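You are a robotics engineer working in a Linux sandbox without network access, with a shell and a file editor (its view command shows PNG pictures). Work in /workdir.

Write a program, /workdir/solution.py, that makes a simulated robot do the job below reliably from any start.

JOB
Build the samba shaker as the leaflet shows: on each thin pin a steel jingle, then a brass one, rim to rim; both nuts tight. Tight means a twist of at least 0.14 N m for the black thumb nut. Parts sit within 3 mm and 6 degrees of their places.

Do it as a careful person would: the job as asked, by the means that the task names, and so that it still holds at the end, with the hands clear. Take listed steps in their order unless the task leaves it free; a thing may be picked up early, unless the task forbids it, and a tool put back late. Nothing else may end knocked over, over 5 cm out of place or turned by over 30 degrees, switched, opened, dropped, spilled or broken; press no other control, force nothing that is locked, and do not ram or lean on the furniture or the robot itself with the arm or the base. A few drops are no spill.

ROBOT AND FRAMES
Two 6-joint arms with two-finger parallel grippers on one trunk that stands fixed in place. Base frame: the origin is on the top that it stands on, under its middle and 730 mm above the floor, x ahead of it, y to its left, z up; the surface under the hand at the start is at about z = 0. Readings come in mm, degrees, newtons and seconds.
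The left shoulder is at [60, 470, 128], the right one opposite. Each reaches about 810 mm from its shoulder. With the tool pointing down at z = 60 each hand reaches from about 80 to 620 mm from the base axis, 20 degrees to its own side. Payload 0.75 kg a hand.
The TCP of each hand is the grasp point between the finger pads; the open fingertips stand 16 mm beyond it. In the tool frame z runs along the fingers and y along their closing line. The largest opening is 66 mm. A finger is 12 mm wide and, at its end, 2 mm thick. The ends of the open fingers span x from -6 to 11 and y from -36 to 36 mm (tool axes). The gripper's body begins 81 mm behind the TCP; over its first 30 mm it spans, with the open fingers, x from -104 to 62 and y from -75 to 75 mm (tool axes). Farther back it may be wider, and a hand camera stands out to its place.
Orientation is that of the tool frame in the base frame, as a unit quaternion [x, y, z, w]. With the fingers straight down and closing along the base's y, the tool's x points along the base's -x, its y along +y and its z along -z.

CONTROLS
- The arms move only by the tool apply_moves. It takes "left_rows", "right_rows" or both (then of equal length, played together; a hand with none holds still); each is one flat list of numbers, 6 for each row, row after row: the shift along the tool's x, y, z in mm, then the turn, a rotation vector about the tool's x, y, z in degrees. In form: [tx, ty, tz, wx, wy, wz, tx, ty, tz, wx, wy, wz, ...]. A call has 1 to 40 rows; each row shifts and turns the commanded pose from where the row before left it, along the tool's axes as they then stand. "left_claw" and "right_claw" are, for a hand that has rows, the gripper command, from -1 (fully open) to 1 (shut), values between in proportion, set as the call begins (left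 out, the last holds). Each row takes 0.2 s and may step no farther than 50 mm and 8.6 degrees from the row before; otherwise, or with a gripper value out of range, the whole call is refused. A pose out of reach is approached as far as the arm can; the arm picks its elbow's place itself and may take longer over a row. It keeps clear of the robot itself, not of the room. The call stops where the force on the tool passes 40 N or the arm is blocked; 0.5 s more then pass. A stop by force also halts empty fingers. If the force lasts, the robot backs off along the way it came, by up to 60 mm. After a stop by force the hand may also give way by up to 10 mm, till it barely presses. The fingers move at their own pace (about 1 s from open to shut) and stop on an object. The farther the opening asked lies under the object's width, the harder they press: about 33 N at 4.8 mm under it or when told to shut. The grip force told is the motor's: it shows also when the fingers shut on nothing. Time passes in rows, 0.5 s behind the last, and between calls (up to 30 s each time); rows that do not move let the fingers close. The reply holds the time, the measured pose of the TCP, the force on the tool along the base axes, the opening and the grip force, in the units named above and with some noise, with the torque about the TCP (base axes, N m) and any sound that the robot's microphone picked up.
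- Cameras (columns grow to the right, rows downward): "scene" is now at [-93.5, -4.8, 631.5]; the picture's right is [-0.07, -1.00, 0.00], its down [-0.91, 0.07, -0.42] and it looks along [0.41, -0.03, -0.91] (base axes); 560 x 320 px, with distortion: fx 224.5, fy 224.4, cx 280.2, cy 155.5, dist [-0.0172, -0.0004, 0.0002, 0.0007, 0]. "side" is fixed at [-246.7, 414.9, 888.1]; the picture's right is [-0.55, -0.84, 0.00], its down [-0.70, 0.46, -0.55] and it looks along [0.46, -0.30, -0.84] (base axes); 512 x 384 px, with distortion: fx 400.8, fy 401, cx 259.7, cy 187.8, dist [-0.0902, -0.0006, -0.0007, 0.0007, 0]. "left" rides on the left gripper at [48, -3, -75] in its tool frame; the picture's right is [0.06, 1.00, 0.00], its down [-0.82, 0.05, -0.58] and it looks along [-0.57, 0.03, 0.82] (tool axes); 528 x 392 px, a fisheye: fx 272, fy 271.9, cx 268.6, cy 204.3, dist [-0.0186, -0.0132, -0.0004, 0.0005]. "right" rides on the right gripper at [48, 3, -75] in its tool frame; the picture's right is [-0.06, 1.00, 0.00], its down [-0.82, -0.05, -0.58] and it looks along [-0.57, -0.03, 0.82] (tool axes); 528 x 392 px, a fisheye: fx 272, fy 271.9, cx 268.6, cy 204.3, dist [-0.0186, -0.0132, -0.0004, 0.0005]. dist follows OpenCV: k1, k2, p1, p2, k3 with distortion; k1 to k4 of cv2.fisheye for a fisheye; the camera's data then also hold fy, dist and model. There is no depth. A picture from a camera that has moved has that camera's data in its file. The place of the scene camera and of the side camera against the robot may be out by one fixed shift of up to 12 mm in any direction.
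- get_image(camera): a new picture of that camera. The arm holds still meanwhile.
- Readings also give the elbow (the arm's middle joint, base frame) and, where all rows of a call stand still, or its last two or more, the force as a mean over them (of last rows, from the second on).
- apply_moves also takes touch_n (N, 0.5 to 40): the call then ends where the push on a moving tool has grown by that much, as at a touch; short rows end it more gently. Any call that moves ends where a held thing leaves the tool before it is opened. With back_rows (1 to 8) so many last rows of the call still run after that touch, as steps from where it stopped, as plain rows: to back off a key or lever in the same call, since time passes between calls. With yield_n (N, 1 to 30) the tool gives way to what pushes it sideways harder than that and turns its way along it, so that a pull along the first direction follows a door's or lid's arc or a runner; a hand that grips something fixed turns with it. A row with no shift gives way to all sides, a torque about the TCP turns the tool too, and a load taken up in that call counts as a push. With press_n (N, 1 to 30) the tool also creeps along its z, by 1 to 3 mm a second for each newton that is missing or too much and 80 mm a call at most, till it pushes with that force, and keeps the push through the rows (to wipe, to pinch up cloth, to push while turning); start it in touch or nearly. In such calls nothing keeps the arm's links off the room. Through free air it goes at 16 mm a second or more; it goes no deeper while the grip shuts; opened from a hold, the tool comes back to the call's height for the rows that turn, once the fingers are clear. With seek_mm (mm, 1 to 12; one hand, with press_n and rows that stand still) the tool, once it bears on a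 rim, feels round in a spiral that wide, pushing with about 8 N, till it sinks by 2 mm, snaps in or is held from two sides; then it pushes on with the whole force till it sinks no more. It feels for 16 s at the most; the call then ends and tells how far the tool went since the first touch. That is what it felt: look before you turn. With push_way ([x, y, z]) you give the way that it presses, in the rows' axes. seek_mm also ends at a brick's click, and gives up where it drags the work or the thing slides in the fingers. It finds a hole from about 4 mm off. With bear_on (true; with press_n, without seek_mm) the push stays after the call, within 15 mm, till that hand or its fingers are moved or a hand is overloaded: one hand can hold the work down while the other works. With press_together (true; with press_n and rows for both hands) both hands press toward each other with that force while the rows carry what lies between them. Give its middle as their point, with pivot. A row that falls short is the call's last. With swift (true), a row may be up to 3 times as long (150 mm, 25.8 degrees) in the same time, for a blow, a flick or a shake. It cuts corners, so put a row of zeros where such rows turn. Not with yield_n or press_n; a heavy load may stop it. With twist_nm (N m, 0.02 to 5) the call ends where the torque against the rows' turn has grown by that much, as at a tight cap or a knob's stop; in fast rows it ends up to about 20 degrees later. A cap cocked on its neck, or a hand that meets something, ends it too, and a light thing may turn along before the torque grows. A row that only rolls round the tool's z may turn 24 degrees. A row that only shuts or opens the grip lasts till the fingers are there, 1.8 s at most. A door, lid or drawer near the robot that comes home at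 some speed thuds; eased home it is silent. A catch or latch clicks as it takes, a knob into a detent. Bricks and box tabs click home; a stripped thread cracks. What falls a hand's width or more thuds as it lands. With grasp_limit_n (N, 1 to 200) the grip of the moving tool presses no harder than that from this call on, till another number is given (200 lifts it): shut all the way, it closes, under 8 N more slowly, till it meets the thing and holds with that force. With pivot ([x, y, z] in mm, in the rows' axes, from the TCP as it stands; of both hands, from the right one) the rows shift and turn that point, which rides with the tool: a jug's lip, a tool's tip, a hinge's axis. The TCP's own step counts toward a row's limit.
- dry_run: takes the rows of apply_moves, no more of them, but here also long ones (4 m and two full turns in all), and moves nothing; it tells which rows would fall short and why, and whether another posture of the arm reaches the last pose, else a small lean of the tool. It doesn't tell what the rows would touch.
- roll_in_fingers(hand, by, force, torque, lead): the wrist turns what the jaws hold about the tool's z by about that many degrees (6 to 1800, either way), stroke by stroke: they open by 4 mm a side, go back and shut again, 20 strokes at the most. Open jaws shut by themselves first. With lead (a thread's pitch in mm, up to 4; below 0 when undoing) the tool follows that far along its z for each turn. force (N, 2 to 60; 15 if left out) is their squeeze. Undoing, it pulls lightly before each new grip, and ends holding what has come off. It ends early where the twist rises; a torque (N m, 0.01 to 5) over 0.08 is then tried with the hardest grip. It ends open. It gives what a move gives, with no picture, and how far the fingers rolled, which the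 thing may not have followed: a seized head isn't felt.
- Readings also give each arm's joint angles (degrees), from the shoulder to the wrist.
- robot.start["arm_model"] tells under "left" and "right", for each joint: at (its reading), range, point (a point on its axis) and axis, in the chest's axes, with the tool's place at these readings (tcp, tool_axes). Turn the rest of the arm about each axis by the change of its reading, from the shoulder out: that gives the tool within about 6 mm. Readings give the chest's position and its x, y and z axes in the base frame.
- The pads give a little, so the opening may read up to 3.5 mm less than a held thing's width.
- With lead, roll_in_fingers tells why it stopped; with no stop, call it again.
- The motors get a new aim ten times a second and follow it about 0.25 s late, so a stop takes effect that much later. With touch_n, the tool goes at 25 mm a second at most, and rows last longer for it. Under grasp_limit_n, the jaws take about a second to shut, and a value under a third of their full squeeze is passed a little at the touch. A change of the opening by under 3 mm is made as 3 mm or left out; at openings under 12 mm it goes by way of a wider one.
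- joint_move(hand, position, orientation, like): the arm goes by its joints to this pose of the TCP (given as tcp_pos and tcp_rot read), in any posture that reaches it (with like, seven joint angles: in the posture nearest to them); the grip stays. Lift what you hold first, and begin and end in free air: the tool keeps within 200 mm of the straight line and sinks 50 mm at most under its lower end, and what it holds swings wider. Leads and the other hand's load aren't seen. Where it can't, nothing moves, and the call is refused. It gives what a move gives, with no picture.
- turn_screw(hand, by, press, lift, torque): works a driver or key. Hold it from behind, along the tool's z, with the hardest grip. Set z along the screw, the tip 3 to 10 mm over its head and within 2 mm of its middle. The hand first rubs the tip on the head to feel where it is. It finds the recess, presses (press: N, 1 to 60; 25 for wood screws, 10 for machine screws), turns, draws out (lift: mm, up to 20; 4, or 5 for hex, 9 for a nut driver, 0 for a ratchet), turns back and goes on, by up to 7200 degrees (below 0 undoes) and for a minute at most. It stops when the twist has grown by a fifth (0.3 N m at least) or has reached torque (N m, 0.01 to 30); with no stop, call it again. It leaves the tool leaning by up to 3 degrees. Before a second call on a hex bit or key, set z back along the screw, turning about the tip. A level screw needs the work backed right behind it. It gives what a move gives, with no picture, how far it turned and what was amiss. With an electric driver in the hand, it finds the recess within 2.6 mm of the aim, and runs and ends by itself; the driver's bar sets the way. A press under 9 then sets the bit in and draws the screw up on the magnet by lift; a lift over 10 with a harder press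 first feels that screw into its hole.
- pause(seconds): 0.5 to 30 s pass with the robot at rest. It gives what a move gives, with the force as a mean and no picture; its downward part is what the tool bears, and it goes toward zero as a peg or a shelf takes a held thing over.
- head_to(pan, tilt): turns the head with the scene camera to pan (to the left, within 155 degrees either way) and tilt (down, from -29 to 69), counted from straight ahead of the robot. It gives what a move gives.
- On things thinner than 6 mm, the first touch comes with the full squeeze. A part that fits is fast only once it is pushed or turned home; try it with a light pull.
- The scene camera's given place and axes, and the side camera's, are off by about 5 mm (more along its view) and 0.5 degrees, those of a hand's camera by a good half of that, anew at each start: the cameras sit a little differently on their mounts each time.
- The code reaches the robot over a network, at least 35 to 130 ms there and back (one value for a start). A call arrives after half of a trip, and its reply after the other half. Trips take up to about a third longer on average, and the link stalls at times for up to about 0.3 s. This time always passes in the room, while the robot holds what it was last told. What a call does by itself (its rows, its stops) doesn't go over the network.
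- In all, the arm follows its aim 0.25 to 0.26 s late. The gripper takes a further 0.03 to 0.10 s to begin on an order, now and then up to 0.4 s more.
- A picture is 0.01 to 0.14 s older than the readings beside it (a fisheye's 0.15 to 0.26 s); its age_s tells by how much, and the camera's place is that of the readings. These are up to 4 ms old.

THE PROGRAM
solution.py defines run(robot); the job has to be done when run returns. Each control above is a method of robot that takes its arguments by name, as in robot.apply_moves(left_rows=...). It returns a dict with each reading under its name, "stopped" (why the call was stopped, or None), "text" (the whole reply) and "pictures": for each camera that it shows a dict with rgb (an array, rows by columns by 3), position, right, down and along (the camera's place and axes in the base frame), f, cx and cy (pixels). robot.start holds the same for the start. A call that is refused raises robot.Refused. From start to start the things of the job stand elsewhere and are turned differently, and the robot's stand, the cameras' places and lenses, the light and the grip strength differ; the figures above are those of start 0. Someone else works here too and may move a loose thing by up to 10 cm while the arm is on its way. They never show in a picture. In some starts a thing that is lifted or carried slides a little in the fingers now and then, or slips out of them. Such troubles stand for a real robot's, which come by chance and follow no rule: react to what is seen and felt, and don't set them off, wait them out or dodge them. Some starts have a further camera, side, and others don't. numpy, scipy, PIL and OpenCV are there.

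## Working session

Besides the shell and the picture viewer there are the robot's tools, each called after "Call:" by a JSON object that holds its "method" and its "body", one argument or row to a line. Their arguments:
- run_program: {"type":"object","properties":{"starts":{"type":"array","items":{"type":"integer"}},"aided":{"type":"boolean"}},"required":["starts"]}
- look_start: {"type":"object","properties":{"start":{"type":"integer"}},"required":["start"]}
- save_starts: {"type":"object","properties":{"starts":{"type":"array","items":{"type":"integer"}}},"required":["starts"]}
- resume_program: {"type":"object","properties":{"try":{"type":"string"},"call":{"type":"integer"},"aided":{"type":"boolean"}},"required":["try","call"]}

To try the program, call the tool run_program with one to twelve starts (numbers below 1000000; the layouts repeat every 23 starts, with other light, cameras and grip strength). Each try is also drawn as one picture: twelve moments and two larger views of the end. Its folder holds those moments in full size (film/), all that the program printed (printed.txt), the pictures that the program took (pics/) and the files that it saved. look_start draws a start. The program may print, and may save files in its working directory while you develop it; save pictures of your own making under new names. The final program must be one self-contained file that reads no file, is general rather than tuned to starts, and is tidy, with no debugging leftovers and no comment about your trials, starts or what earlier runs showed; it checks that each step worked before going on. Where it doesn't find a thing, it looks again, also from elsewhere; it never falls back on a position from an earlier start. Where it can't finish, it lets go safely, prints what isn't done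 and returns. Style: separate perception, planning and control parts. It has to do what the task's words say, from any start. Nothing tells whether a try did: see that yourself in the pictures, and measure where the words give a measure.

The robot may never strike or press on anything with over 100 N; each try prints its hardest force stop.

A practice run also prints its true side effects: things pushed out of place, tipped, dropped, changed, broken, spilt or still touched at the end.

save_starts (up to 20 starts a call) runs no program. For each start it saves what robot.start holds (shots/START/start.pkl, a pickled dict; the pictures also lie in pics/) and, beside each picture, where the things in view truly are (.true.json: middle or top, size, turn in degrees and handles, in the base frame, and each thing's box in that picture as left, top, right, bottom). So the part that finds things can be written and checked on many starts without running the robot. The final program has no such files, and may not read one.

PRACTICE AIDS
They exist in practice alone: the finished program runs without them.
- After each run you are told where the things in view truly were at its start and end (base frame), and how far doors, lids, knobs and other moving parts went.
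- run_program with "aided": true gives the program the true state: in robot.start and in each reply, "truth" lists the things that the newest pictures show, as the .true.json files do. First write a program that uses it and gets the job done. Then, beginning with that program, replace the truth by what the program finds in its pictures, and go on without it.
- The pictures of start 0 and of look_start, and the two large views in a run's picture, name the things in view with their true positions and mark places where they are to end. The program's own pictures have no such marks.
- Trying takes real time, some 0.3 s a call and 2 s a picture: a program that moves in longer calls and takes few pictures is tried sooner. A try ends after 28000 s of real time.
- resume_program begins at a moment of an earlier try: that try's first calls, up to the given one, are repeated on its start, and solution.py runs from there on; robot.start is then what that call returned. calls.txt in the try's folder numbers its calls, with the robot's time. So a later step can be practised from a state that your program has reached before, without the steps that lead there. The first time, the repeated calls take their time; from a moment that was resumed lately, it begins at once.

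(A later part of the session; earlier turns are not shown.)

```bash
cd /workdir && cat src/e_plan.py src/f_arm.py
```

```text
# ======================================================================================
# PLANNING: grasps, clearances and routes
# ======================================================================================

TOOL_DOWN = np.diag([-1.0, 1.0, -1.0])
REACH = 586.0
CLEAR_HEIGHT = 84.0
TILTS = np.radians([0, 7, 13, 19, 25])
ALL_TILTS = np.radians(np.arange(-180, 180, 5))


class Grip:
    """Where a kind of part is gripped: at which height, by which point of the tool, and how wide."""

    def __init__(self, height, tool_point, width, opening):
        self.height, self.tool_point = height, np.array(tool_point, float)
        self.width, self.opening = width, opening


GRIPS = {STEEL: Grip(4.5, (3.5, 0, 10.5), 46, 60), BRASS: Grip(2.5, (3.5, 0, 10.7), 46, 60),
         SPACER: Grip(21, (3.5, 0, 9), 16, 34), RAIL: Grip(5, (4, 0, 12.5), 36, 54),
         NUT: Grip(14.5, (0, 0, 10), 22, 40), FRAME: Grip(10, (4, 0, 10), 28, 48)}


def tool_pose(point, heading, tilt=0.0, tool_point=(0, 0, 0)):
    """The tool over a point, its camera looking along heading and its fingers leaning that way."""
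    rotation = turn(UP * heading) @ turn((0, -tilt, 0)) @ TOOL_DOWN
    return pose(point - rotation @ tool_point, rotation)


def heading_of(tool):
    return float(np.arctan2(tool[1, 1], tool[0, 1]) - np.pi / 2)


def grasp_pose(kind, where, heading, tilt):
    """The tool's pose for gripping a part, with the fingertips just off the table at the lowest.

    Heading and tilt count in the part's own frame."""
    grip = GRIPS[kind]
    tool = where @ tool_pose(UP * grip.height, heading, tilt, grip.tool_point)
    lowest = place(tool, [(x, y * grip.opening, FINGERTIP) for x in (-1, 9) for y in (-0.5, 0.5)])[:, 2].min()
    return shifted(tool, UP * max(0, 1.2 - lowest))


def backed_off(tool, distance):
    """The tool drawn up from a grasp as steeply as it can be without moving along its closing line."""
    return shifted(tool, unit(UP - tool[2, 1] * tool[:3, 1]) * distance)


HAND_CORNERS = np.array([(x, y, -81) for x in (-45, 45) for y in (-75, 75)] + [(-104, y, -81) for y in (-30, 30)]
                        + [(68, y, -68) for y in (-22, 22)] + [(x, 0, -150) for x in (-104, 68)])


def hand_points(opening):
    """Points on the surface of the fingers, the gripper's body and the wrist, in the tool frame."""
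    points = []
    for back in (0, 4, 9, 15, 22, 30, 38, 47, 57, 68, 80):
        for x in np.linspace(-1 - 0.35 * back, 9 + 0.19 * back, 3 + back // 20):
            for y in opening / 2 + np.linspace(0, 2 + 0.45 * back, 2 + back // 20):
                points += [(x, y, FINGERTIP - back), (x, -y, FINGERTIP - back)]
    for z in (-81, -111):
        points += [(x, y, z) for x in np.linspace(-45, 45, 4) for y in np.linspace(-75, 75, 7)]
        points += [(x, y, z) for x in (-104, -75, 64) for y in (-30, 0, 30)]
    points += [(68, y, -68) for y in (-22, 0, 22)]
    return np.vstack([points, lathe((50, -150), (45, -210))[::6]])


class Room:
    """What stands in the hands' way, as convex bodies."""

    NORMALS = unit(np.vstack([lathe((1, 0))[::3], lathe((1, 0.51), (1, -0.3))[::6], [UP]]))
    ROBOT = [lathe((48, 0), (45, 55)), np.vstack([lathe((28, 0)), lathe((28, 560)) - (170, 0, 0)])] + [
        lathe(*profile) + (60, y, 0) for y in (-470, 470) for profile in (((112, 0), (112, 15)), ((62, 0), (62, 150)))]

    def __init__(self, things):
        bodies = [(np.eye(4), vertices) for vertices in self.ROBOT]
        for thing in things:
            where = thing.pose
            bodies += [(where, shape.vertices) for shape in thing.kind.shapes + thing.kind.extras]
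        self.bodies = [(inverse(where), (vertices @ self.NORMALS.T).max(0)) for where, vertices in bodies]

    def clearance(self, points):
        """The least distance of each set of points (the last but one axis) from everything."""
        least = np.full(points.shape[:-2], 99.0)
        flat = points.reshape(-1, 3)
        middle = flat.mean(0)
        radius = np.linalg.norm(flat - middle, axis=1).max()
        for local, extents in self.bodies:
            if (place(local, middle) @ self.NORMALS.T - extents).max() < radius + 30:
                least = np.minimum(least, (place(local, points) @ self.NORMALS.T - extents).max(-1).min(-1))
        return least


def within_reach(chain, tool):
    span = place(tool, (0, 0, -chain.WRIST)) - chain.shoulder
    return np.linalg.norm(span) < REACH and np.hypot(*span[:2]) > 105


def outward(chain, point):
    """The heading from an arm's shoulder to a point."""
    return float(np.arctan2(*(point - chain.shoulder)[1::-1]))


def carry_pose(tool, kind=None, hold=None):
    """The pose straight over a tool pose at which the hand and its load clear everything."""
    lowest = place(tool, np.vstack([HAND_CORNERS, (4, 0, FINGERTIP + 3)]))[:, 2].min()
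    if kind is not None:
        lowest = min(lowest, place(tool @ hold, kind.body)[:, 2].min())
    return shifted(tool, UP * max(0, CLEAR_HEIGHT - lowest))


def best_grasp(chain, room, kind, where, tilt, opening):
    """The cost and heading of the best way to hold a part at a place; the cost may be infinite."""
    natural, options = outward(chain, where[:3, 3]), []
    for heading in np.radians(np.arange(0, 360, 180 if kind.period else 15)):
        tool = grasp_pose(kind, where, heading, tilt)
        roll = abs(wrapped(heading_of(tool) - natural))
        if roll < 2.6 and abs(tool[2, 1]) < 0.55 and place(tool, HAND_CORNERS)[:, 2].min() > 7:
            if within_reach(chain, carry_pose(tool, kind, inverse(tool) @ where)):
                options.append((roll + (angle_between(tool[:3, 2], -UP) / 18) ** 2 + 25 * tool[2, 1] ** 2, heading, tool))
    if options:
        points = hand_points(opening)
        gaps = room.clearance(np.array([place(tool, points) for _, _, tool in options]))
        costs = np.array([option[0] for option in options]) + 0.15 * np.maximum(0, 9 - gaps) ** 2
        for index in (i for i in np.argsort(costs) if gaps[i] > -3):
            _, heading, tool = options[index]
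            if all(chain.attains(chain.posture(p), p, 0.1) for p in (tool, carry_pose(tool))):
                return costs[index], heading
    return np.inf, 0.0


def plan_lookout(chain, room, tool, frame):
    """The tool rolled about its axis so that the frame's bar runs across the camera's picture."""
    def cost(option):
        heading = heading_of(option)
        roll = abs(wrapped(heading - outward(chain, tool[:3, 3])))
        gap = room.clearance(place(option, hand_points(46)))
        return (3 * abs(np.cos(heading - yaw_of(frame))) + 0.5 * np.linalg.norm(step_between(tool, option))
                + 0.15 * max(0, 12 - gap) ** 2 + 10 * (roll > 2.6))

    return min((tool @ flat_pose(0, 0, angle) for angle in np.radians(np.arange(-120, 121, 10))), key=cost)


def plan_sweep(chain, room, where):
    """The headings between which the hand can roll round a nut, clockwise from the first."""
    headings = outward(chain, where[:3, 3]) + np.radians(np.arange(150, -151, -10))
    where = pose(where[:3, 3])
    gaps = room.clearance(np.array([place(grasp_pose(NUT, where, h, 0), hand_points(36)) for h in headings]))
    runs = [list(run) for free, run in itertools.groupby(range(len(gaps)), lambda i: gaps[i] > min(4, gaps.max() - 1))
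            if free]
    widest = max(runs, key=len)
    return headings[widest[0]], headings[widest[-1]]


def plan_roles(arms, room, nut, handle):
    """Which arm turns a nut and which holds the frame by a handle, with that grasp's tilt; None if they can't."""
    options = [(best_grasp(holder.chain, room, FRAME, handle, tilt, GRIPS[FRAME].opening)[0]
                + np.linalg.norm(nut[:3, 3] - driver.chain.shoulder) / 50, driver, holder, tilt)
               for (driver, holder), tilt in itertools.product(itertools.permutations(arms), TILTS)
               if within_reach(driver.chain, carry_pose(grasp_pose(NUT, nut, 0, 0)))]
    best = min(options, key=lambda option: option[0], default=(np.inf,))
    return best[1:] if best[0] < np.inf else None


def plan_viewpoints(chain, spot):
    """Three poses from which a hand's camera sees a spot from different sides."""
    natural = outward(chain, spot[:3, 3])
    span = np.clip(np.linalg.norm((spot[:3, 3] - chain.shoulder)[:2]), 190, 530)
    foot = flat_pose(*chain.shoulder[:2], natural)
    return [tool_pose(place(foot, (span, -30 * side, CLEAR_HEIGHT + 22)), natural + 1.3 * side) for side in (-1, 0, 1)]


class Transfer:
    """One arm's way of taking a part from one place to another: its seat, or a spot on the table."""

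    def __init__(self, cost=np.inf, arm=None, tilt=0.0, take=0.0, give=0.0, spot=None):
        self.cost, self.arm, self.tilt, self.spot = cost, arm, tilt, spot
        self.take_heading, self.give_heading = take, give


def held_pose(transfer, where):
    """The tool's pose that brings the held part to a pose."""
    hold, tool = transfer.arm.hold, tool_pose(np.zeros(3), transfer.give_heading, transfer.tilt)
    rotation = turn_onto((tool @ hold)[:3, 2], UP) @ tool[:3, :3]
    if transfer.arm.load.kind.period:
        rotation = turn(UP * wrapped(-yaw_of(rotation @ hold[:3, :3]), np.pi)) @ rotation
    return where @ pose(-rotation @ hold[:3, 3], rotation)


def plan_transfer(arms, room, kind, source, goals, tilts):
    """The cheapest way to take a part to one of some goals, which are poses with a cost of their own."""
    best, grip = Transfer(), GRIPS[kind]
    for arm, tilt in itertools.product(arms, tilts):
        taking, take = best_grasp(arm.chain, room, kind, source, tilt, grip.opening)
        for goal, cost in goals:
            cost += taking + sum(np.linalg.norm(p[:3, 3] - arm.chain.shoulder) for p in (source, goal)) / 400
            if cost < best.cost:
                giving, give = best_grasp(arm.chain, room, kind, goal, tilt, grip.width + 8)
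                if cost + giving < best.cost:
                    best = Transfer(cost + giving, arm, tilt, take, give, goal)
    return best


def plan_mounting(arms, room, kind, source, target):
    """The transfer that takes a part straight to its seat."""
    transfer = plan_transfer(arms, room, kind, source, [(target, 0)], TILTS)
    transfer.spot = None
    return transfer


def free_spots(room, kind, yaw, arms, count):
    """The poses on the table that best leave room round a part and suit the arms, each with its cost."""
    spots = np.mgrid[70:480:25, -425:426:25, 0:1].reshape(3, -1).T.astype(float)
    body = lathe((kind.width / 2, 1), (kind.width / 2, kind.height))[::4]
    body = np.vstack([body + (x, 0, 0) for x in np.linspace(-0.5, 0.5, 7) * (kind.length - kind.width)])
    gaps = room.clearance(spots[:, None] + place(flat_pose(0, 0, yaw), body))
    spans = np.max([np.linalg.norm(spots - arm.chain.shoulder * (1, 1, 0), axis=1) for arm in arms], 0)
    ranks = np.maximum(abs(spans - 380), 60) + 4 * np.maximum(0, 35 - gaps) - 0.7 * gaps
    return [(flat_pose(*spots[i, :2], yaw), 0.1 * max(0, 30 - gaps[i])) for i in np.argsort(ranks)[:count] if gaps[i] > 10]


def plan_relay(arms, room, kind, source, target):
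    """The transfer that stands a part upright on a spot of the table from which it can be mounted."""
    spots = [entry for users in [arms] + [[arm] for arm in arms]
             for entry in free_spots(room, kind, yaw_of(target), users, 3 * len(users))]
    goals = [(spot, cost + plan_mounting(arms, room, kind, spot, target).cost) for spot, cost in spots]
    return plan_transfer(arms, room, kind, source, goals, TILTS if source[2, 2] > 0.99 else ALL_TILTS)


def plan_tipping(arms, room, kind, source, _):
    """The transfer that lays a fallen part on its side, with room to right it; a jingle tips over by itself."""
    lean, height = (np.radians(65), 45) if kind in PEG_LEVELS else (np.pi / 2, kind.width / 2)
    goals = [(pose(spot[:3, 3] + UP * height, leaning(outward(arm.chain, spot[:3, 3]) + bearing, lean)), cost)
             for arm in arms for spot, cost in free_spots(room, kind, 0, [arm], 3) for bearing in (-1.3, 1.3)]
    return plan_transfer(arms, room, kind, source, goals, ALL_TILTS) if source[2, 2] < 0.7 else Transfer()


def plan_set_down(arm, room):
    """How to put a held part down upright where it can be gripped anew."""
    kind, tilt, best = arm.load.kind, np.arctan2(-arm.hold[0, 2], -arm.hold[2, 2]), Transfer()
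    for spot, cost in free_spots(room, kind, yaw_of(arm.load_pose), [arm], 20):
        giving, heading = best_grasp(arm.chain, room, kind, spot, tilt, GRIPS[kind].opening)
        cost += giving + np.linalg.norm((spot - arm.tool)[:2, 3]) / 200
        if cost < best.cost:
            best = Transfer(cost, arm, tilt, give=heading, spot=spot)
    return best


def plan_route(chain, room, start, goal, points):
    """Postures from start to a goal pose, drawn in and raised as far as the room asks for."""
    end = chain.posture(goal)
    first = chain.true_tool(start)
    count = int(max(np.linalg.norm(goal[:3, 3] - first[:3, 3]) / 30, abs(end - start).max() / 0.1,
                    abs(end - start)[[0, 5]].sum() / 0.11, abs(end - start)[0] * 550 / 34)) + 1
    shares = np.arange(1, count + 1) / count
    guesses = [start + share * (end - start) for share in shares]
    best = None
    for pull, lift in ((0, 0), (0, 40), (50, 30), (110, 60)):
        tools = []
        for share, joints in zip(shares, guesses):
            tool, bulge = chain.true_tool(joints), min(1, 3 * share, 3 - 3 * share)
            tool[2, 3] = first[2, 3] + share * (goal[2, 3] - first[2, 3]) + lift * bulge
            inward = (chain.shoulder - tool[:3, 3]) * (1, 1, 0)
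            tools.append(shifted(tool, unit(inward) * bulge * np.clip(np.linalg.norm(inward) - 200, 0, pull)))
        gaps = [room.clearance(place(tool, points)) for tool in tools]
        score = min(min(gaps), 12) - 20 * (lift > 0 and not all(within_reach(chain, t) for t in tools[:-1]))
        if best is None or score > best[0] + 1:
            best = score, tools
        if score >= min(12, gaps[-1] - 1):
            break
    return [chain.solve(tool, joints, chain.true_tool) for tool, joints in zip(best[1], guesses)]


# ======================================================================================
# CONTROL: one arm, moved in its true pose with the joints' friction made up for
# ======================================================================================


class Mishap(Exception):
    """Something went otherwise than planned; the step can be tried again."""


class Unfinished(Exception):
    """A step of the job that can't be done."""


class Friction:
    """How far the command has to lead each joint, learnt as the arm moves.

    The lead is a sum of four terms: an offset, the sag under the load, and the play on the side to which
    the joint moves, without and with load. A joint that is to stay is held in the middle of its play."""

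    GUESS = np.radians([[0, 0, 0.28, 0], [0.3, -1.5, 0.12, 0.65], [0.1, -0.8, 0.35, 0.35],
                        [0, 0, 0.15, 0], [-0.05, 0, 0.18, 0], [0, 0, 0.3, 0]])
    SIGMAS = np.radians([[0.15, 0, 0.1, 0], [0.3, 0.3, 0.1, 0.15], [0.3, 0.5, 0.12, 0.15],
                         [0.1, 0, 0.04, 0], [0.1, 0, 0.04, 0], [0.15, 0, 0.1, 0]])
    SCATTER = np.radians([0.08, 0.15, 0.2, 0.12, 0.15, 0.1])

    def __init__(self, chain):
        self.chain, self.values = chain, self.GUESS.copy()
        self.covariance = np.array([np.diag(sigmas ** 2) for sigmas in self.SIGMAS])

    def _terms(self, joints, ways):
        loads = self.chain.load(joints)
        return np.c_[np.ones(6), loads, ways, ways * abs(loads)]

    def lead(self, joints, ways=np.zeros(6)):
        return (self._terms(joints, ways) * self.values).sum(1)

    def learn(self, command, joints, ways, last_step, moved):
        """Takes in where a move in free air has ended; a joint that stuck needs some more lead."""
        terms, miss = self._terms(joints, ways), command - joints - self.lead(joints, ways)
        miss = np.where(abs(moved) < 0.3 * abs(last_step), ways * np.maximum(miss * ways, self.SCATTER), miss)
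        self.covariance[:, 0, 0] += (0.4 * self.SCATTER * abs(ways)) ** 2 + (0.004 * np.linalg.norm(moved[:3])) ** 2
        cross = np.einsum("jab,jb->ja", self.covariance, terms)
        noise = (self.SCATTER + 0.06 * abs(last_step)) ** 2
        gain = cross * (abs(ways) / ((cross * terms).sum(1) + noise))[:, None]
        self.values += gain * np.clip(miss, -0.012, 0.012)[:, None]
        self.covariance -= gain[:, :, None] * cross[:, None]


class Arm:
    SHOULDER = np.eye(6)[1]

    def __init__(self, robot, side, estimate):
        self.robot, self.side, self.estimate = robot, side, estimate
        self.chain = Chain(estimate, robot.start, side)
        self.friction, self.eye = Friction(self.chain), None
        self.load, self.hold, self.first_hold, self.askew = None, None, None, False
        self.note(robot.start)
        self.lose_step()

    def note(self, reply):
        """Takes the readings of a reply."""
        def read(name):
            return reply[f"{self.side}_{name}"]

        self.reading = pose(read("tcp_pos"), Rotation.from_quat(read("tcp_rot")).as_matrix())
        self.joints = self.chain.reconcile(self.reading, np.radians(read("joint angles"))[Chain.JOINTS])
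        self.opening, self.force, self.twist = read("grip_width"), np.array(read("contact_force")), read("moment")[2]
        return reply

    @property
    def tool(self):
        return self.chain.true_tool(self.joints)

    @property
    def load_pose(self):
        return self.tool @ self.hold

    def look(self):
        """A view from the hand's camera, taken once the arm has come to rest."""
        self.note(self.robot.pause(seconds=0.5))
        data = self.robot.get_image(camera=self.side)["pictures"][self.side]
        if self.eye is None:
            self.eye = HandEye(self.estimate, self.chain, self.side, self.reading, data)
        view = self.eye.view(data, self.joints, self.opening)
        if self.load is None and self.opening > 30:
            self.eye.measure_fingers(view, self.opening)
        return view

    def send(self, rows, opening=None, **options):
        options[f"{self.side}_rows"] = [float(v) for row in rows for v in np.r_[row[:3], np.degrees(row[3:])]]
        if opening is not None:
            options[f"{self.side}_claw"] = float(np.clip(1 - opening / 33, -1, 1))
        try:
            return self.note(self.robot.apply_moves(**options))
        except self.robot.Refused as refusal:
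            self.lose_step()
            raise Mishap(refusal) from None

    def drive(self, postures, free=True, **options):
        """Moves through postures; `free` tells that nothing is touched on the way."""
        rows, start = [], self.joints
        for last, joints in zip([start] + postures, postures):
            ways = np.sign(joints - last) * (abs(joints - last) > 3e-4)
            command = joints + self.friction.lead(joints, ways)
            step = step_between(self.chain.forward(self.command), self.chain.forward(command))
            count = int(max(np.linalg.norm(step[:3]) / 45, np.linalg.norm(step[3:]) / 0.135)) + 1
            tools = [self.chain.forward(c) for c in np.linspace(self.command, command, count + 1)]
            rows += [step_between(a, b) for a, b in zip(tools, tools[1:])]
            self.command = command
        for first in range(0, len(rows), 40):
            reply = self.send(rows[first:first + 40], **options)
            if reply["stopped"]:
                self.lose_step()
                raise Mishap(reply["stopped"])
        if free and self.in_step:
            self.friction.learn(self.command, self.joints, ways, joints - last, self.joints - start)
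        elif free:
            self.command = self.joints + self.friction.lead(self.joints, ways)

    def lose_step(self):
        """Notes that the robot has changed the commanded pose by itself."""
        self.command, self.in_step = self.joints + self.friction.lead(self.joints), False

    def regain_step(self):
        """Sets the commanded pose anew, in free air."""
        if not self.in_step:
            self.lose_step()
            tool = self.chain.forward(self.command)
            try:
                self.note(self.robot.joint_move(
                    hand=self.side, position=[float(v) for v in tool[:3, 3]],
                    orientation=[float(v) for v in Rotation.from_matrix(tool[:3, :3]).as_quat()]))
                self.in_step = True
            except self.robot.Refused as refusal:
                print(f"The {self.side} arm goes on from where it stands: {refusal}")

    def line(self, goal, pace=25.0, **options):
        """Moves straight to a pose, by about `pace` mm a row."""
        start, joints, postures = self.tool, self.joints, []
        step = step_between(start, goal)
        count = int(max(np.linalg.norm(step[:3]) / pace, np.linalg.norm(step[3:]) / 0.1)) + 1
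        for share in np.arange(1, count + 1) / count:
            joints = self.chain.solve(stepped(start, share * step), joints, self.chain.true_tool)
            postures.append(joints)
        self.follow(postures, goal, **options)

    def follow(self, postures, goal, **options):
        if not self.chain.attains(postures[-1], goal):
            raise Mishap(f"the {self.side} arm doesn't reach that far")
        self.drive(postures, **options)

    def travel(self, room, goal, **options):
        """Rises clear of the things on the table and swings round to a pose."""
        self.rise()
        points = hand_points(self.opening)
        if self.load is not None:
            points = np.vstack([points, place(self.hold, self.load.kind.shape.vertices[::4])])
        self.follow(plan_route(self.chain, room, self.joints, goal, points), goal, **options)

    def rise(self):
        above = carry_pose(self.tool, self.load and self.load.kind, self.hold)
        if above[2, 3] > self.tool[2, 3] + 6:
            self.line(above)
        self.regain_step()

    def span(self):
        return np.linalg.norm((self.tool[:3, 3] - self.chain.shoulder)[:2])

    def poise(self, goal, height):
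        """Moves to a place over a goal pose from which the shoulder alone lowers the tool into it."""
        joints = self.chain.solve(goal, self.joints, self.chain.true_tool)
        self.line(self.chain.true_tool(joints - self.SHOULDER * height / self.span()), 12)

    def corrections(self, goal, point, aside, height, yaw):
        """Joint turns that bring a point of the tool to its place in a goal pose close by.

        The sticky elbow is spared, and so is each joint whose share of the miss is within its tolerance."""
        change = self.chain.aim_point(self.joints, point, place(goal, point), goal) - self.joints
        span = self.span()
        return change * (abs(change) > (aside / span, height / span, 1, 1, aside / Chain.WRIST, yaw))

    def settle(self, goal, point, aside=0.4, height=np.inf, yaw=0.05, tries=7):
        """Works a point of the tool onto its place in a goal pose or, with no tolerance of height, over it."""
        for _ in range(tries):
            change = self.corrections(goal, point, aside, height, yaw)
            if not change.any():
                return True
            self.drive([self.joints + change])
        return False

    def dip(self, goal, point, depth, yaw=0.05):
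        """Lowers a point of the tool through its place in a goal pose and on by `depth`, unless it meets
        something; each step is so short that it presses with a few newtons only. Returns the depth reached."""
        def reached():
            return place(goal, point)[2] - place(self.tool, point)[2]

        stride = max(3.0, self.span() ** 2 / 41000)
        for _ in range(12):
            before = reached()
            if before > depth:
                break
            change = self.corrections(shifted(goal, -UP * max(0, before)), point, 0.7, np.inf, yaw)
            self.drive([self.joints + change + self.SHOULDER * stride / self.span()], free=False)
            if reached() < before + 0.7:
                break
        return reached()

    def seek(self, width):
        """Feels round for the hole under a held part that bears on a pin, and pushes it home."""
        self.send([np.zeros(6)] * 2, press_n=4, seek_mm=width, push_way=[float(v) for v in -self.tool[2, :3]])
        self.lose_step()

    def roll(self, angle, pace=0.4, descent=0.0, **options):
        """Rolls the hand about its own axis, by at most `pace` a row; tells whether a twist stopped it."""
        count = int(abs(angle) / pace) + 1
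        reply = self.send([np.r_[0, 0, descent, 0, 0, angle] / count] * count, **options)
        lower = self.chain.forward(self.command) @ pose(UP * descent)
        self.command = self.chain.solve(lower, self.command) + angle * self.chain.roll
        if reply["stopped"]:
            self.lose_step()
            if "torque" not in reply["stopped"]:
                raise Mishap(reply["stopped"])
        return bool(reply["stopped"])

    def grips(self, width):
        """Whether the shut fingers stand apart as they do on a thing of that width."""
        return abs(self.opening - width + 1.5) < 3.5

    def set_opening(self, opening, **options):
        self.send([np.zeros(6)], opening, **options)
```

```bash
cd /workdir && cat src/g_bench.py
```

```text
# ======================================================================================
# CONTROL: the single actions of the two arms at the table
# ======================================================================================


class Bench:
    """Looking round, and taking things up and putting them down."""

    def __init__(self, robot):
        self.robot, self.world = robot, World()
        self.arms = [Arm(robot, side, self.world.estimate) for side in ("left", "right")]
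        self.active = list(self.arms)

    def room(self, without=None):
        return Room([t for t in self.world.things if t is not without])

    def park(self, arm):
        if arm in self.active:
            heading = np.sign(arm.chain.shoulder[1]) * 0.6
            point = place(flat_pose(*arm.chain.shoulder[:2], heading), (225, 0, 260))
            arm.travel(self.room(), tool_pose(point, heading))
            self.active.remove(arm)

    def use(self, arm):
        """Clears the table for one arm."""
        for other in self.arms:
            if other is not arm:
                self.park(other)
        self.active = [arm]

    def fixed_view(self, camera):
        return self.world.fixed_view(camera, self.robot.get_image(camera=camera)["pictures"][camera])

    def overview(self):
        """Parks both arms and checks where everything is."""
        for arm in self.arms:
            self.park(arm)
        view = self.fixed_view("scene")
        self.world.survey(view)
        return view

    def other_views(self):
        """Views of the table from ever new places."""
        if "side" in self.robot.start["pictures"]:
            yield self.fixed_view("side")
        for arm in self.arms:
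            side = np.sign(arm.chain.shoulder[1])
            for bearing, span, roll in ((0.2, 300, 0), (-0.6, 400, 0), (-1.1, 400, 0), (-1.5, 330, 0), (0.9, 280, 0)):
                self.use(arm)
                point = place(flat_pose(*arm.chain.shoulder[:2], side * bearing), (span, 0, 240))
                arm.travel(self.room(), tool_pose(point, side * bearing + roll, 0.15))
                yield self.look(arm)

    def find(self, found):
        """Looks for missing things, also from elsewhere, until `found` says that it is enough."""
        if not found():
            self.overview()
        if not found():
            for view in self.other_views():
                self.world.find_missing(view)
                if found():
                    break
        return found()

    def examine(self, part, spot):
        """Looks closely at a spot and tells whether a stray part is there."""
        arm = min(self.arms, key=lambda a: np.linalg.norm(spot[:3, 3] - a.chain.shoulder))
        self.use(arm)
        views = []
        for viewpoint in plan_viewpoints(arm.chain, spot):
            arm.travel(self.room(), viewpoint, opening=66)
            views.append(self.look(arm))
        return self.world.identify(views, part, spot, self.room())

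    def track_down(self, part):
        """Looks for a part that may lie anywhere and anyhow, first where it is likely, then from elsewhere."""
        tried = []
        for view in itertools.chain([self.overview()], self.other_views()):
            for spot in self.world.likely_spots(view, part) + [part.pose]:
                if all(np.linalg.norm((spot - other)[:2, 3]) > 25 for other in tried):
                    tried.append(spot)
                    if self.examine(part, spot):
                        return

    def calibrate(self):
        """Learns from views of the large things where the hands and the cameras truly are."""
        self.robot.head_to(pan=0, tilt=62)
        for arm in self.arms:
            arm.line(shifted(arm.tool, np.array([-40, 0, max(0, 270 - arm.tool[2, 3])])), opening=66)
        scene, views = self.overview(), []
        if not self.find(lambda: self.world.frame.known):
            raise Unfinished("the frame is nowhere to be seen")
        for arm in self.arms:
            self.use(arm)
            near = min((place(self.world.frame.pose, (x, 0, 0)) for x in (-150, 150)),
                       key=lambda p: np.linalg.norm(p - arm.chain.shoulder))
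            heading = outward(arm.chain, near)
            span = np.linalg.norm((near - arm.chain.shoulder)[:2])
            for more, height, roll, tilt in ((-20, 200, 0, 0), (20, 150, 1.3, 0), (60, 130, -1.3, 0), (90, 120, 0, 0.2)):
                point = place(flat_pose(*arm.chain.shoulder[:2], heading), (np.clip(span + more, 220, 520), 0, height))
                arm.travel(self.room(), tool_pose(point, heading + roll, tilt))
                views.append((arm, self.look(arm)))
        self.world.estimate.doubt_all()
        self.world.refresh(scene)
        for index, (arm, view) in enumerate(views):
            arm.chain.arrive(view.joints)
            if index % 4 == 0:
                arm.eye.measure_fingers(view, arm.opening)
            self.world.refresh(view)

    def look(self, arm):
        """A hand camera's view, with the load and the large things in it measured."""
        view = arm.look()
        if arm.load is not None:
            kind = arm.load.kind
            if not arm.grips(GRIPS[kind].width):
                raise Mishap(f"the {kind.name} has slipped out")
            hold, slid = arm.eye.measure_load(view, kind.shape, arm.first_hold, arm.opening)
            if hold is not None:
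                arm.hold, arm.first_hold = hold, hold if slid else arm.first_hold
            elif not arm.askew:
                arm.askew = True
                raise Mishap(f"the {kind.name} sits askew in the fingers")
            view.riders.append((kind.shape, lambda: arm.chain.true_tool(view.joints) @ arm.hold))
        view.found = self.world.refresh(view)
        return view

    def check_frame(self, arm):
        view = self.look(arm)
        if not self.world.shows_frame(view):
            raise Mishap("the frame is not where it was")
        return view

    def sight(self, arm, part):
        """Measures a part from where the hand is; returns how far that has changed its place."""
        view, before = self.look(arm), part.pose
        if not self.world.measure(view, part):
            self.world.estimate.loosen(part, (8, 8, 0.03 * bool(part.kind.period)))
            if not self.world.measure(view, part):
                if part.astray or not part.kind.period:
                    part.lose(before)
                raise Mishap(f"the {part.kind.name} is not where it was")
        return np.linalg.norm(part.pose[:3, 3] - before[:3, 3])

    def pick(self, transfer, part):
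        arm, grip = transfer.arm, GRIPS[part.kind]

        def grasp():
            return grasp_pose(part.kind, part.pose, transfer.take_heading, transfer.tilt)

        self.use(arm)
        arm.travel(self.room(), carry_pose(grasp()), opening=grip.opening)
        self.sight(arm, part)
        for _ in range(3):
            arm.line(backed_off(grasp(), part.top - place(grasp(), (4, 0, FINGERTIP))[2] + 8))
            if self.sight(arm, part) < 2.5:
                break
        arm.line(backed_off(grasp(), 1), 6)
        arm.settle(grasp(), grip.tool_point, 0.8, 1.1, 0.02 if part.kind.period else 0.1)
        hold = inverse(arm.tool) @ part.pose
        hold[1, 3] -= place(hold, UP * grip.height)[1]
        arm.set_opening(0)
        if not arm.grips(grip.width):
            part.lose(part.pose)
            raise Mishap(f"the fingers have missed the {part.kind.name}")
        arm.load, arm.hold, arm.first_hold, part.held, part.known = part, hold, hold, True, False
        arm.rise()
        self.look(arm)

    def release(self, arm):
        """Lets go of a part, which counts as astray until it has been seen."""
        part, where = arm.load, arm.load_pose
        arm.set_opening(GRIPS[part.kind].width + 8)
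        arm.load, arm.askew = None, False
        part.lose(where)
        return part

    def put_down(self, transfer):
        """Lowers a held part onto a spot on the table until it bears, and lets go."""
        arm = transfer.arm
        self.use(arm)
        arm.travel(self.room(), carry_pose(held_pose(transfer, transfer.spot), arm.load.kind, arm.hold))
        self.look(arm)
        goal = held_pose(transfer, transfer.spot)
        arm.poise(goal, 26 if arm.askew else 8)
        arm.dip(goal, arm.hold[:3, 3], 1)
        self.release(arm)
        arm.rise()

    def set_down(self, arm):
        transfer = plan_set_down(arm, self.room())
        if transfer.spot is None:
            raise Mishap(f"there is no room to put the {arm.load.kind.name} down")
        self.put_down(transfer)

    def recover(self):
        """After a mishap: lets go of all but a well held part, rises and looks at everything anew."""
        for arm in self.active:
            if arm.load is not None and not arm.grips(GRIPS[arm.load.kind].width):
                self.release(arm)
            if arm.load is None:
                arm.set_opening(min(66, max(arm.opening + 8, 32)))
            arm.rise()
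        if self.world.frame.known:
            self.world.estimate.loosen(self.world.frame, (3, 3, 0.02))
        self.overview()

    def withdraw(self):
        """Puts down or lets go of what the hands hold, and parks them."""
        for arm in self.arms:
            if arm.load is not None:
                self.set_down(arm)
        self.recover()


class Mounter:
    """Slips a held part over its pin, by light pecks."""

    AIMS = [(0, 0)] * 3 + [(1.2 * np.cos(a), 1.2 * np.sin(a)) for a in np.radians([0, 180, 60, 240, 120, 300])]
    PECKS_PER_APPROACH, YAW_TOLERANCE, ENTRY = 3, 0.1, 8.5

    def __init__(self, bench, transfer, seat):
        self.bench, self.transfer, self.seat = bench, transfer, seat
        self.arm, self.world, self.frame = transfer.arm, bench.world, bench.world.frame
        self.touch = seat.pin_top - seat.kind.mouth

    def above(self, height, along=0.0, aside=0.0):
        return held_pose(self.transfer, self.frame.pose @ flat_pose(self.seat.along + along, aside, z=height))

    @property
    def mouth(self):
        return place(self.arm.hold, UP * self.seat.kind.mouth)

    @property
    def gap(self):
        """How far the part is over its seat."""
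        return self.arm.load_pose[2, 3] - self.seat.level

    def lookout(self):
        """A pose near the seat from which the whole frame shows."""
        return plan_lookout(self.arm.chain, self.bench.room(), self.above(CLEAR_HEIGHT), self.frame.pose)

    def look_closely(self):
        self.bench.check_frame(self.arm)

    def lower(self, aim):
        """Lowers the part through the top of its pin and, if it gets in, on to just over its seat."""
        arm, goal = self.arm, self.above(self.touch, *aim)
        arm.settle(goal, self.mouth, yaw=self.YAW_TOLERANCE)
        if arm.dip(goal, self.mouth, self.ENTRY, self.YAW_TOLERANCE) > self.ENTRY and self.gap > 4:
            arm.line(self.above(self.seat.level + 2.5), 6, free=False)

    def peck(self, aim):
        """Tries once to bring the part down to its seat and tells whether it is there."""
        self.arm.poise(self.above(self.touch), 7)
        self.arm.regain_step()
        self.look_closely()
        self.lower(aim)
        self.world.estimate.loosen(self.frame, (0.6, 0.6, 0.004))
        if self.gap < self.seat.near_enough + 2:
            self.bench.look(self.arm)
        return self.gap < self.seat.near_enough

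    def mount(self):
        """Returns the part, let go at its seat."""
        arm, bench = self.arm, self.bench
        bench.use(arm)
        for index, aim in enumerate(self.AIMS):
            if index % self.PECKS_PER_APPROACH == 0:
                arm.travel(bench.room(), self.lookout())
                self.bench.check_frame(self.arm)
                arm.travel(bench.room(), self.above(CLEAR_HEIGHT))
            if self.peck(aim):
                return bench.release(arm)
        arm.askew = True
        raise Mishap(f"the {self.seat} doesn't go on")

    def sits_well(self, part):
        """Looks, from several sides if need be, whether the part sits at its seat."""
        self.arm.rise()
        over = self.arm.tool
        for roll in (0, 0.8, -0.8):
            if roll:
                self.arm.travel(self.bench.room(), shifted(over @ flat_pose(0, 0, roll), UP * 10))
            if self.world.sits_well(self.bench.look(self.arm), part):
                return True
        return False


class RailMounter(Mounter):
    """The rail hides the frame from above and has seven holes to meet, so it is felt into place."""

    PECKS_PER_APPROACH, YAW_TOLERANCE = 1, 0.003

    def lookout(self):
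        side = np.sign(place(inverse(self.frame.pose), self.arm.chain.shoulder)[1])
        return self.above(CLEAR_HEIGHT, aside=50 * side)

    def look_closely(self):
        self.bench.look(self.arm)

    def lower(self, aim):
        super().lower(aim)
        before = np.inf
        while 5 < self.gap < before - 3:
            before = self.gap
            self.arm.seek(3)
            self.world.estimate.loosen(self.frame, (4, 4, 0.02))
        if self.gap < 5 and self.arm.in_step:
            self.arm.dip(self.above(self.seat.level), self.mouth, 5)


class NutDriver:
    """Screws a nut down with one hand while the other holds the frame by its far handle."""

    FIRM, TIGHT = 0.25, 0.18
    LAST_TURN, MOST_TURNS = np.radians(27), 11

    def __init__(self, bench, seat):
        self.bench, self.seat, self.nut = bench, seat, seat.part
        self.world, self.frame = bench.world, bench.world.frame
        self.arm = self.holder = None

    def handle(self, end):
        """The handle at the nut's end of the frame (1) or at the far one (-1)."""
        return self.frame.pose @ flat_pose(end * np.sign(self.seat.along) * HANDLE_MIDDLE, 0)

    def hold_frame(self, arm, end, tilt):
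        grip, bench = GRIPS[FRAME], self.bench
        heading = best_grasp(arm.chain, bench.room(), FRAME, self.handle(end), tilt, grip.opening)[1]

        def grasp():
            return grasp_pose(FRAME, self.handle(end), heading, tilt)

        bench.use(arm)
        arm.travel(bench.room(), carry_pose(grasp()), opening=grip.opening)
        bench.check_frame(arm)
        arm.line(shifted(grasp(), UP * 30))
        if bench.look(arm).found[self.frame] is False:
            arm.rise()
            bench.check_frame(arm)
            arm.line(shifted(grasp(), UP * 30))
        arm.line(shifted(grasp(), UP * 3), 10)
        arm.settle(grasp(), grip.tool_point, 0.8, 2.5)
        arm.set_opening(0)
        if not arm.grips(grip.width):
            raise Mishap("the fingers have missed the handle")
        self.world.estimate.loosen(self.frame, (1, 1, 0.006))

    def let_go(self, arm):
        arm.set_opening(GRIPS[FRAME].opening)
        arm.rise()
        self.world.estimate.loosen(self.frame, (1, 1, 0.006))

    def pull_closer(self):
        """Draws the frame lengthwise toward the arm that is to turn the nut."""
        arm = min(self.bench.arms, key=lambda a: np.linalg.norm(self.handle(1)[:3, 3] - a.chain.shoulder)
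                  - np.linalg.norm(self.handle(-1)[:3, 3] - a.chain.shoulder))
        shift = unit((self.handle(1) - self.handle(-1))[:3, 3]) * 40
        self.hold_frame(arm, 1, TILTS[-2])
        arm.line(shifted(arm.tool, shift), 4, free=False)
        self.frame.put(*(self.frame.pose[:3, 3] + shift)[:2], yaw_of(self.frame.pose), sigma=8)
        self.let_go(arm)
        self.bench.overview()

    def grasp(self, heading):
        return grasp_pose(NUT, pose(self.nut.pose[:3, 3]), heading, 0)

    def reach_nut(self, heading):
        arm, bench = self.arm, self.bench
        bench.active.append(arm)
        arm.travel(bench.room(), plan_lookout(arm.chain, bench.room(), carry_pose(self.grasp(heading)), self.frame.pose),
                   opening=GRIPS[NUT].opening)
        if self.world.inspect(bench.check_frame(arm), self.nut) is None:
            self.nut.lose(self.nut.pose)
            raise Mishap("the nut is not seen on its stud")
        arm.line(self.grasp(heading_of(arm.tool)), 8)

    def snug(self, friction):
        """Turns on by small steps until the nut is firm; returns the twist reached, in N m."""
        twists = [0.0]
        for _ in range(9):
            self.arm.roll(self.LAST_TURN / 9, 0.03)
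            twists.append(self.arm.twist - friction)
            if np.mean(twists[-2:]) > self.FIRM:
                break
        return max(np.convolve(twists, (0.5, 0.5)))

    def screw_down(self, first, last):
        """Turns the nut stroke by stroke between two headings and tells whether it got tight."""
        arm, frictions, turned = self.arm, [], 0.0
        natural = (first + last) / 2
        while turned < 2 * np.pi * self.MOST_TURNS:
            arm.roll(natural + wrapped(heading_of(arm.tool) - natural) - first)
            frictions.append(abs(arm.twist))
            self.world.estimate.loosen(self.frame, (1, 1, 0.004))
            self.bench.look(arm)
            arm.settle(self.grasp(first), GRIPS[NUT].tool_point, 1.2, 1.5, 0.1, 3)
            arm.set_opening(0)
            if not arm.grips(GRIPS[NUT].width):
                raise Mishap("the fingers have missed the nut")
            start, stroke = arm.joints, max(first - last - self.LAST_TURN, 0.5)
            stopped = arm.roll(stroke, 0.17, PITCH * stroke / (2 * np.pi), twist_nm=0.1)
            stroke = (arm.joints - start) @ arm.chain.roll
            turned += max(stroke, 1)
            tight = stopped and self.snug(np.mean(frictions)) > self.TIGHT
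            self.nut.level = max(RAIL_TOP, self.nut.level - PITCH * stroke / (2 * np.pi))
            arm.set_opening(GRIPS[NUT].width + 11)
            if tight:
                return True
        return False

    def tighten(self):
        """Tells whether the nut ends tight and down on the rail."""
        roles = plan_roles(self.bench.arms, self.bench.room(), self.nut.pose, self.handle(-1))
        if roles is None:
            self.pull_closer()
            return False
        self.arm, self.holder, tilt = roles
        self.hold_frame(self.holder, -1, tilt)
        first, last = plan_sweep(self.arm.chain, self.bench.room(self.nut), self.nut.pose)
        self.reach_nut((first + last) / 2)
        tight = self.screw_down(first, last)
        self.nut.level = RAIL_TOP
        self.arm.rise()
        self.let_go(self.holder)
        self.arm.travel(self.bench.room(), plan_lookout(
            self.arm.chain, self.bench.room(), carry_pose(self.grasp((first + last) / 2)), self.frame.pose))
        return self.world.sits_well(self.bench.look(self.arm), self.nut) and tight
```

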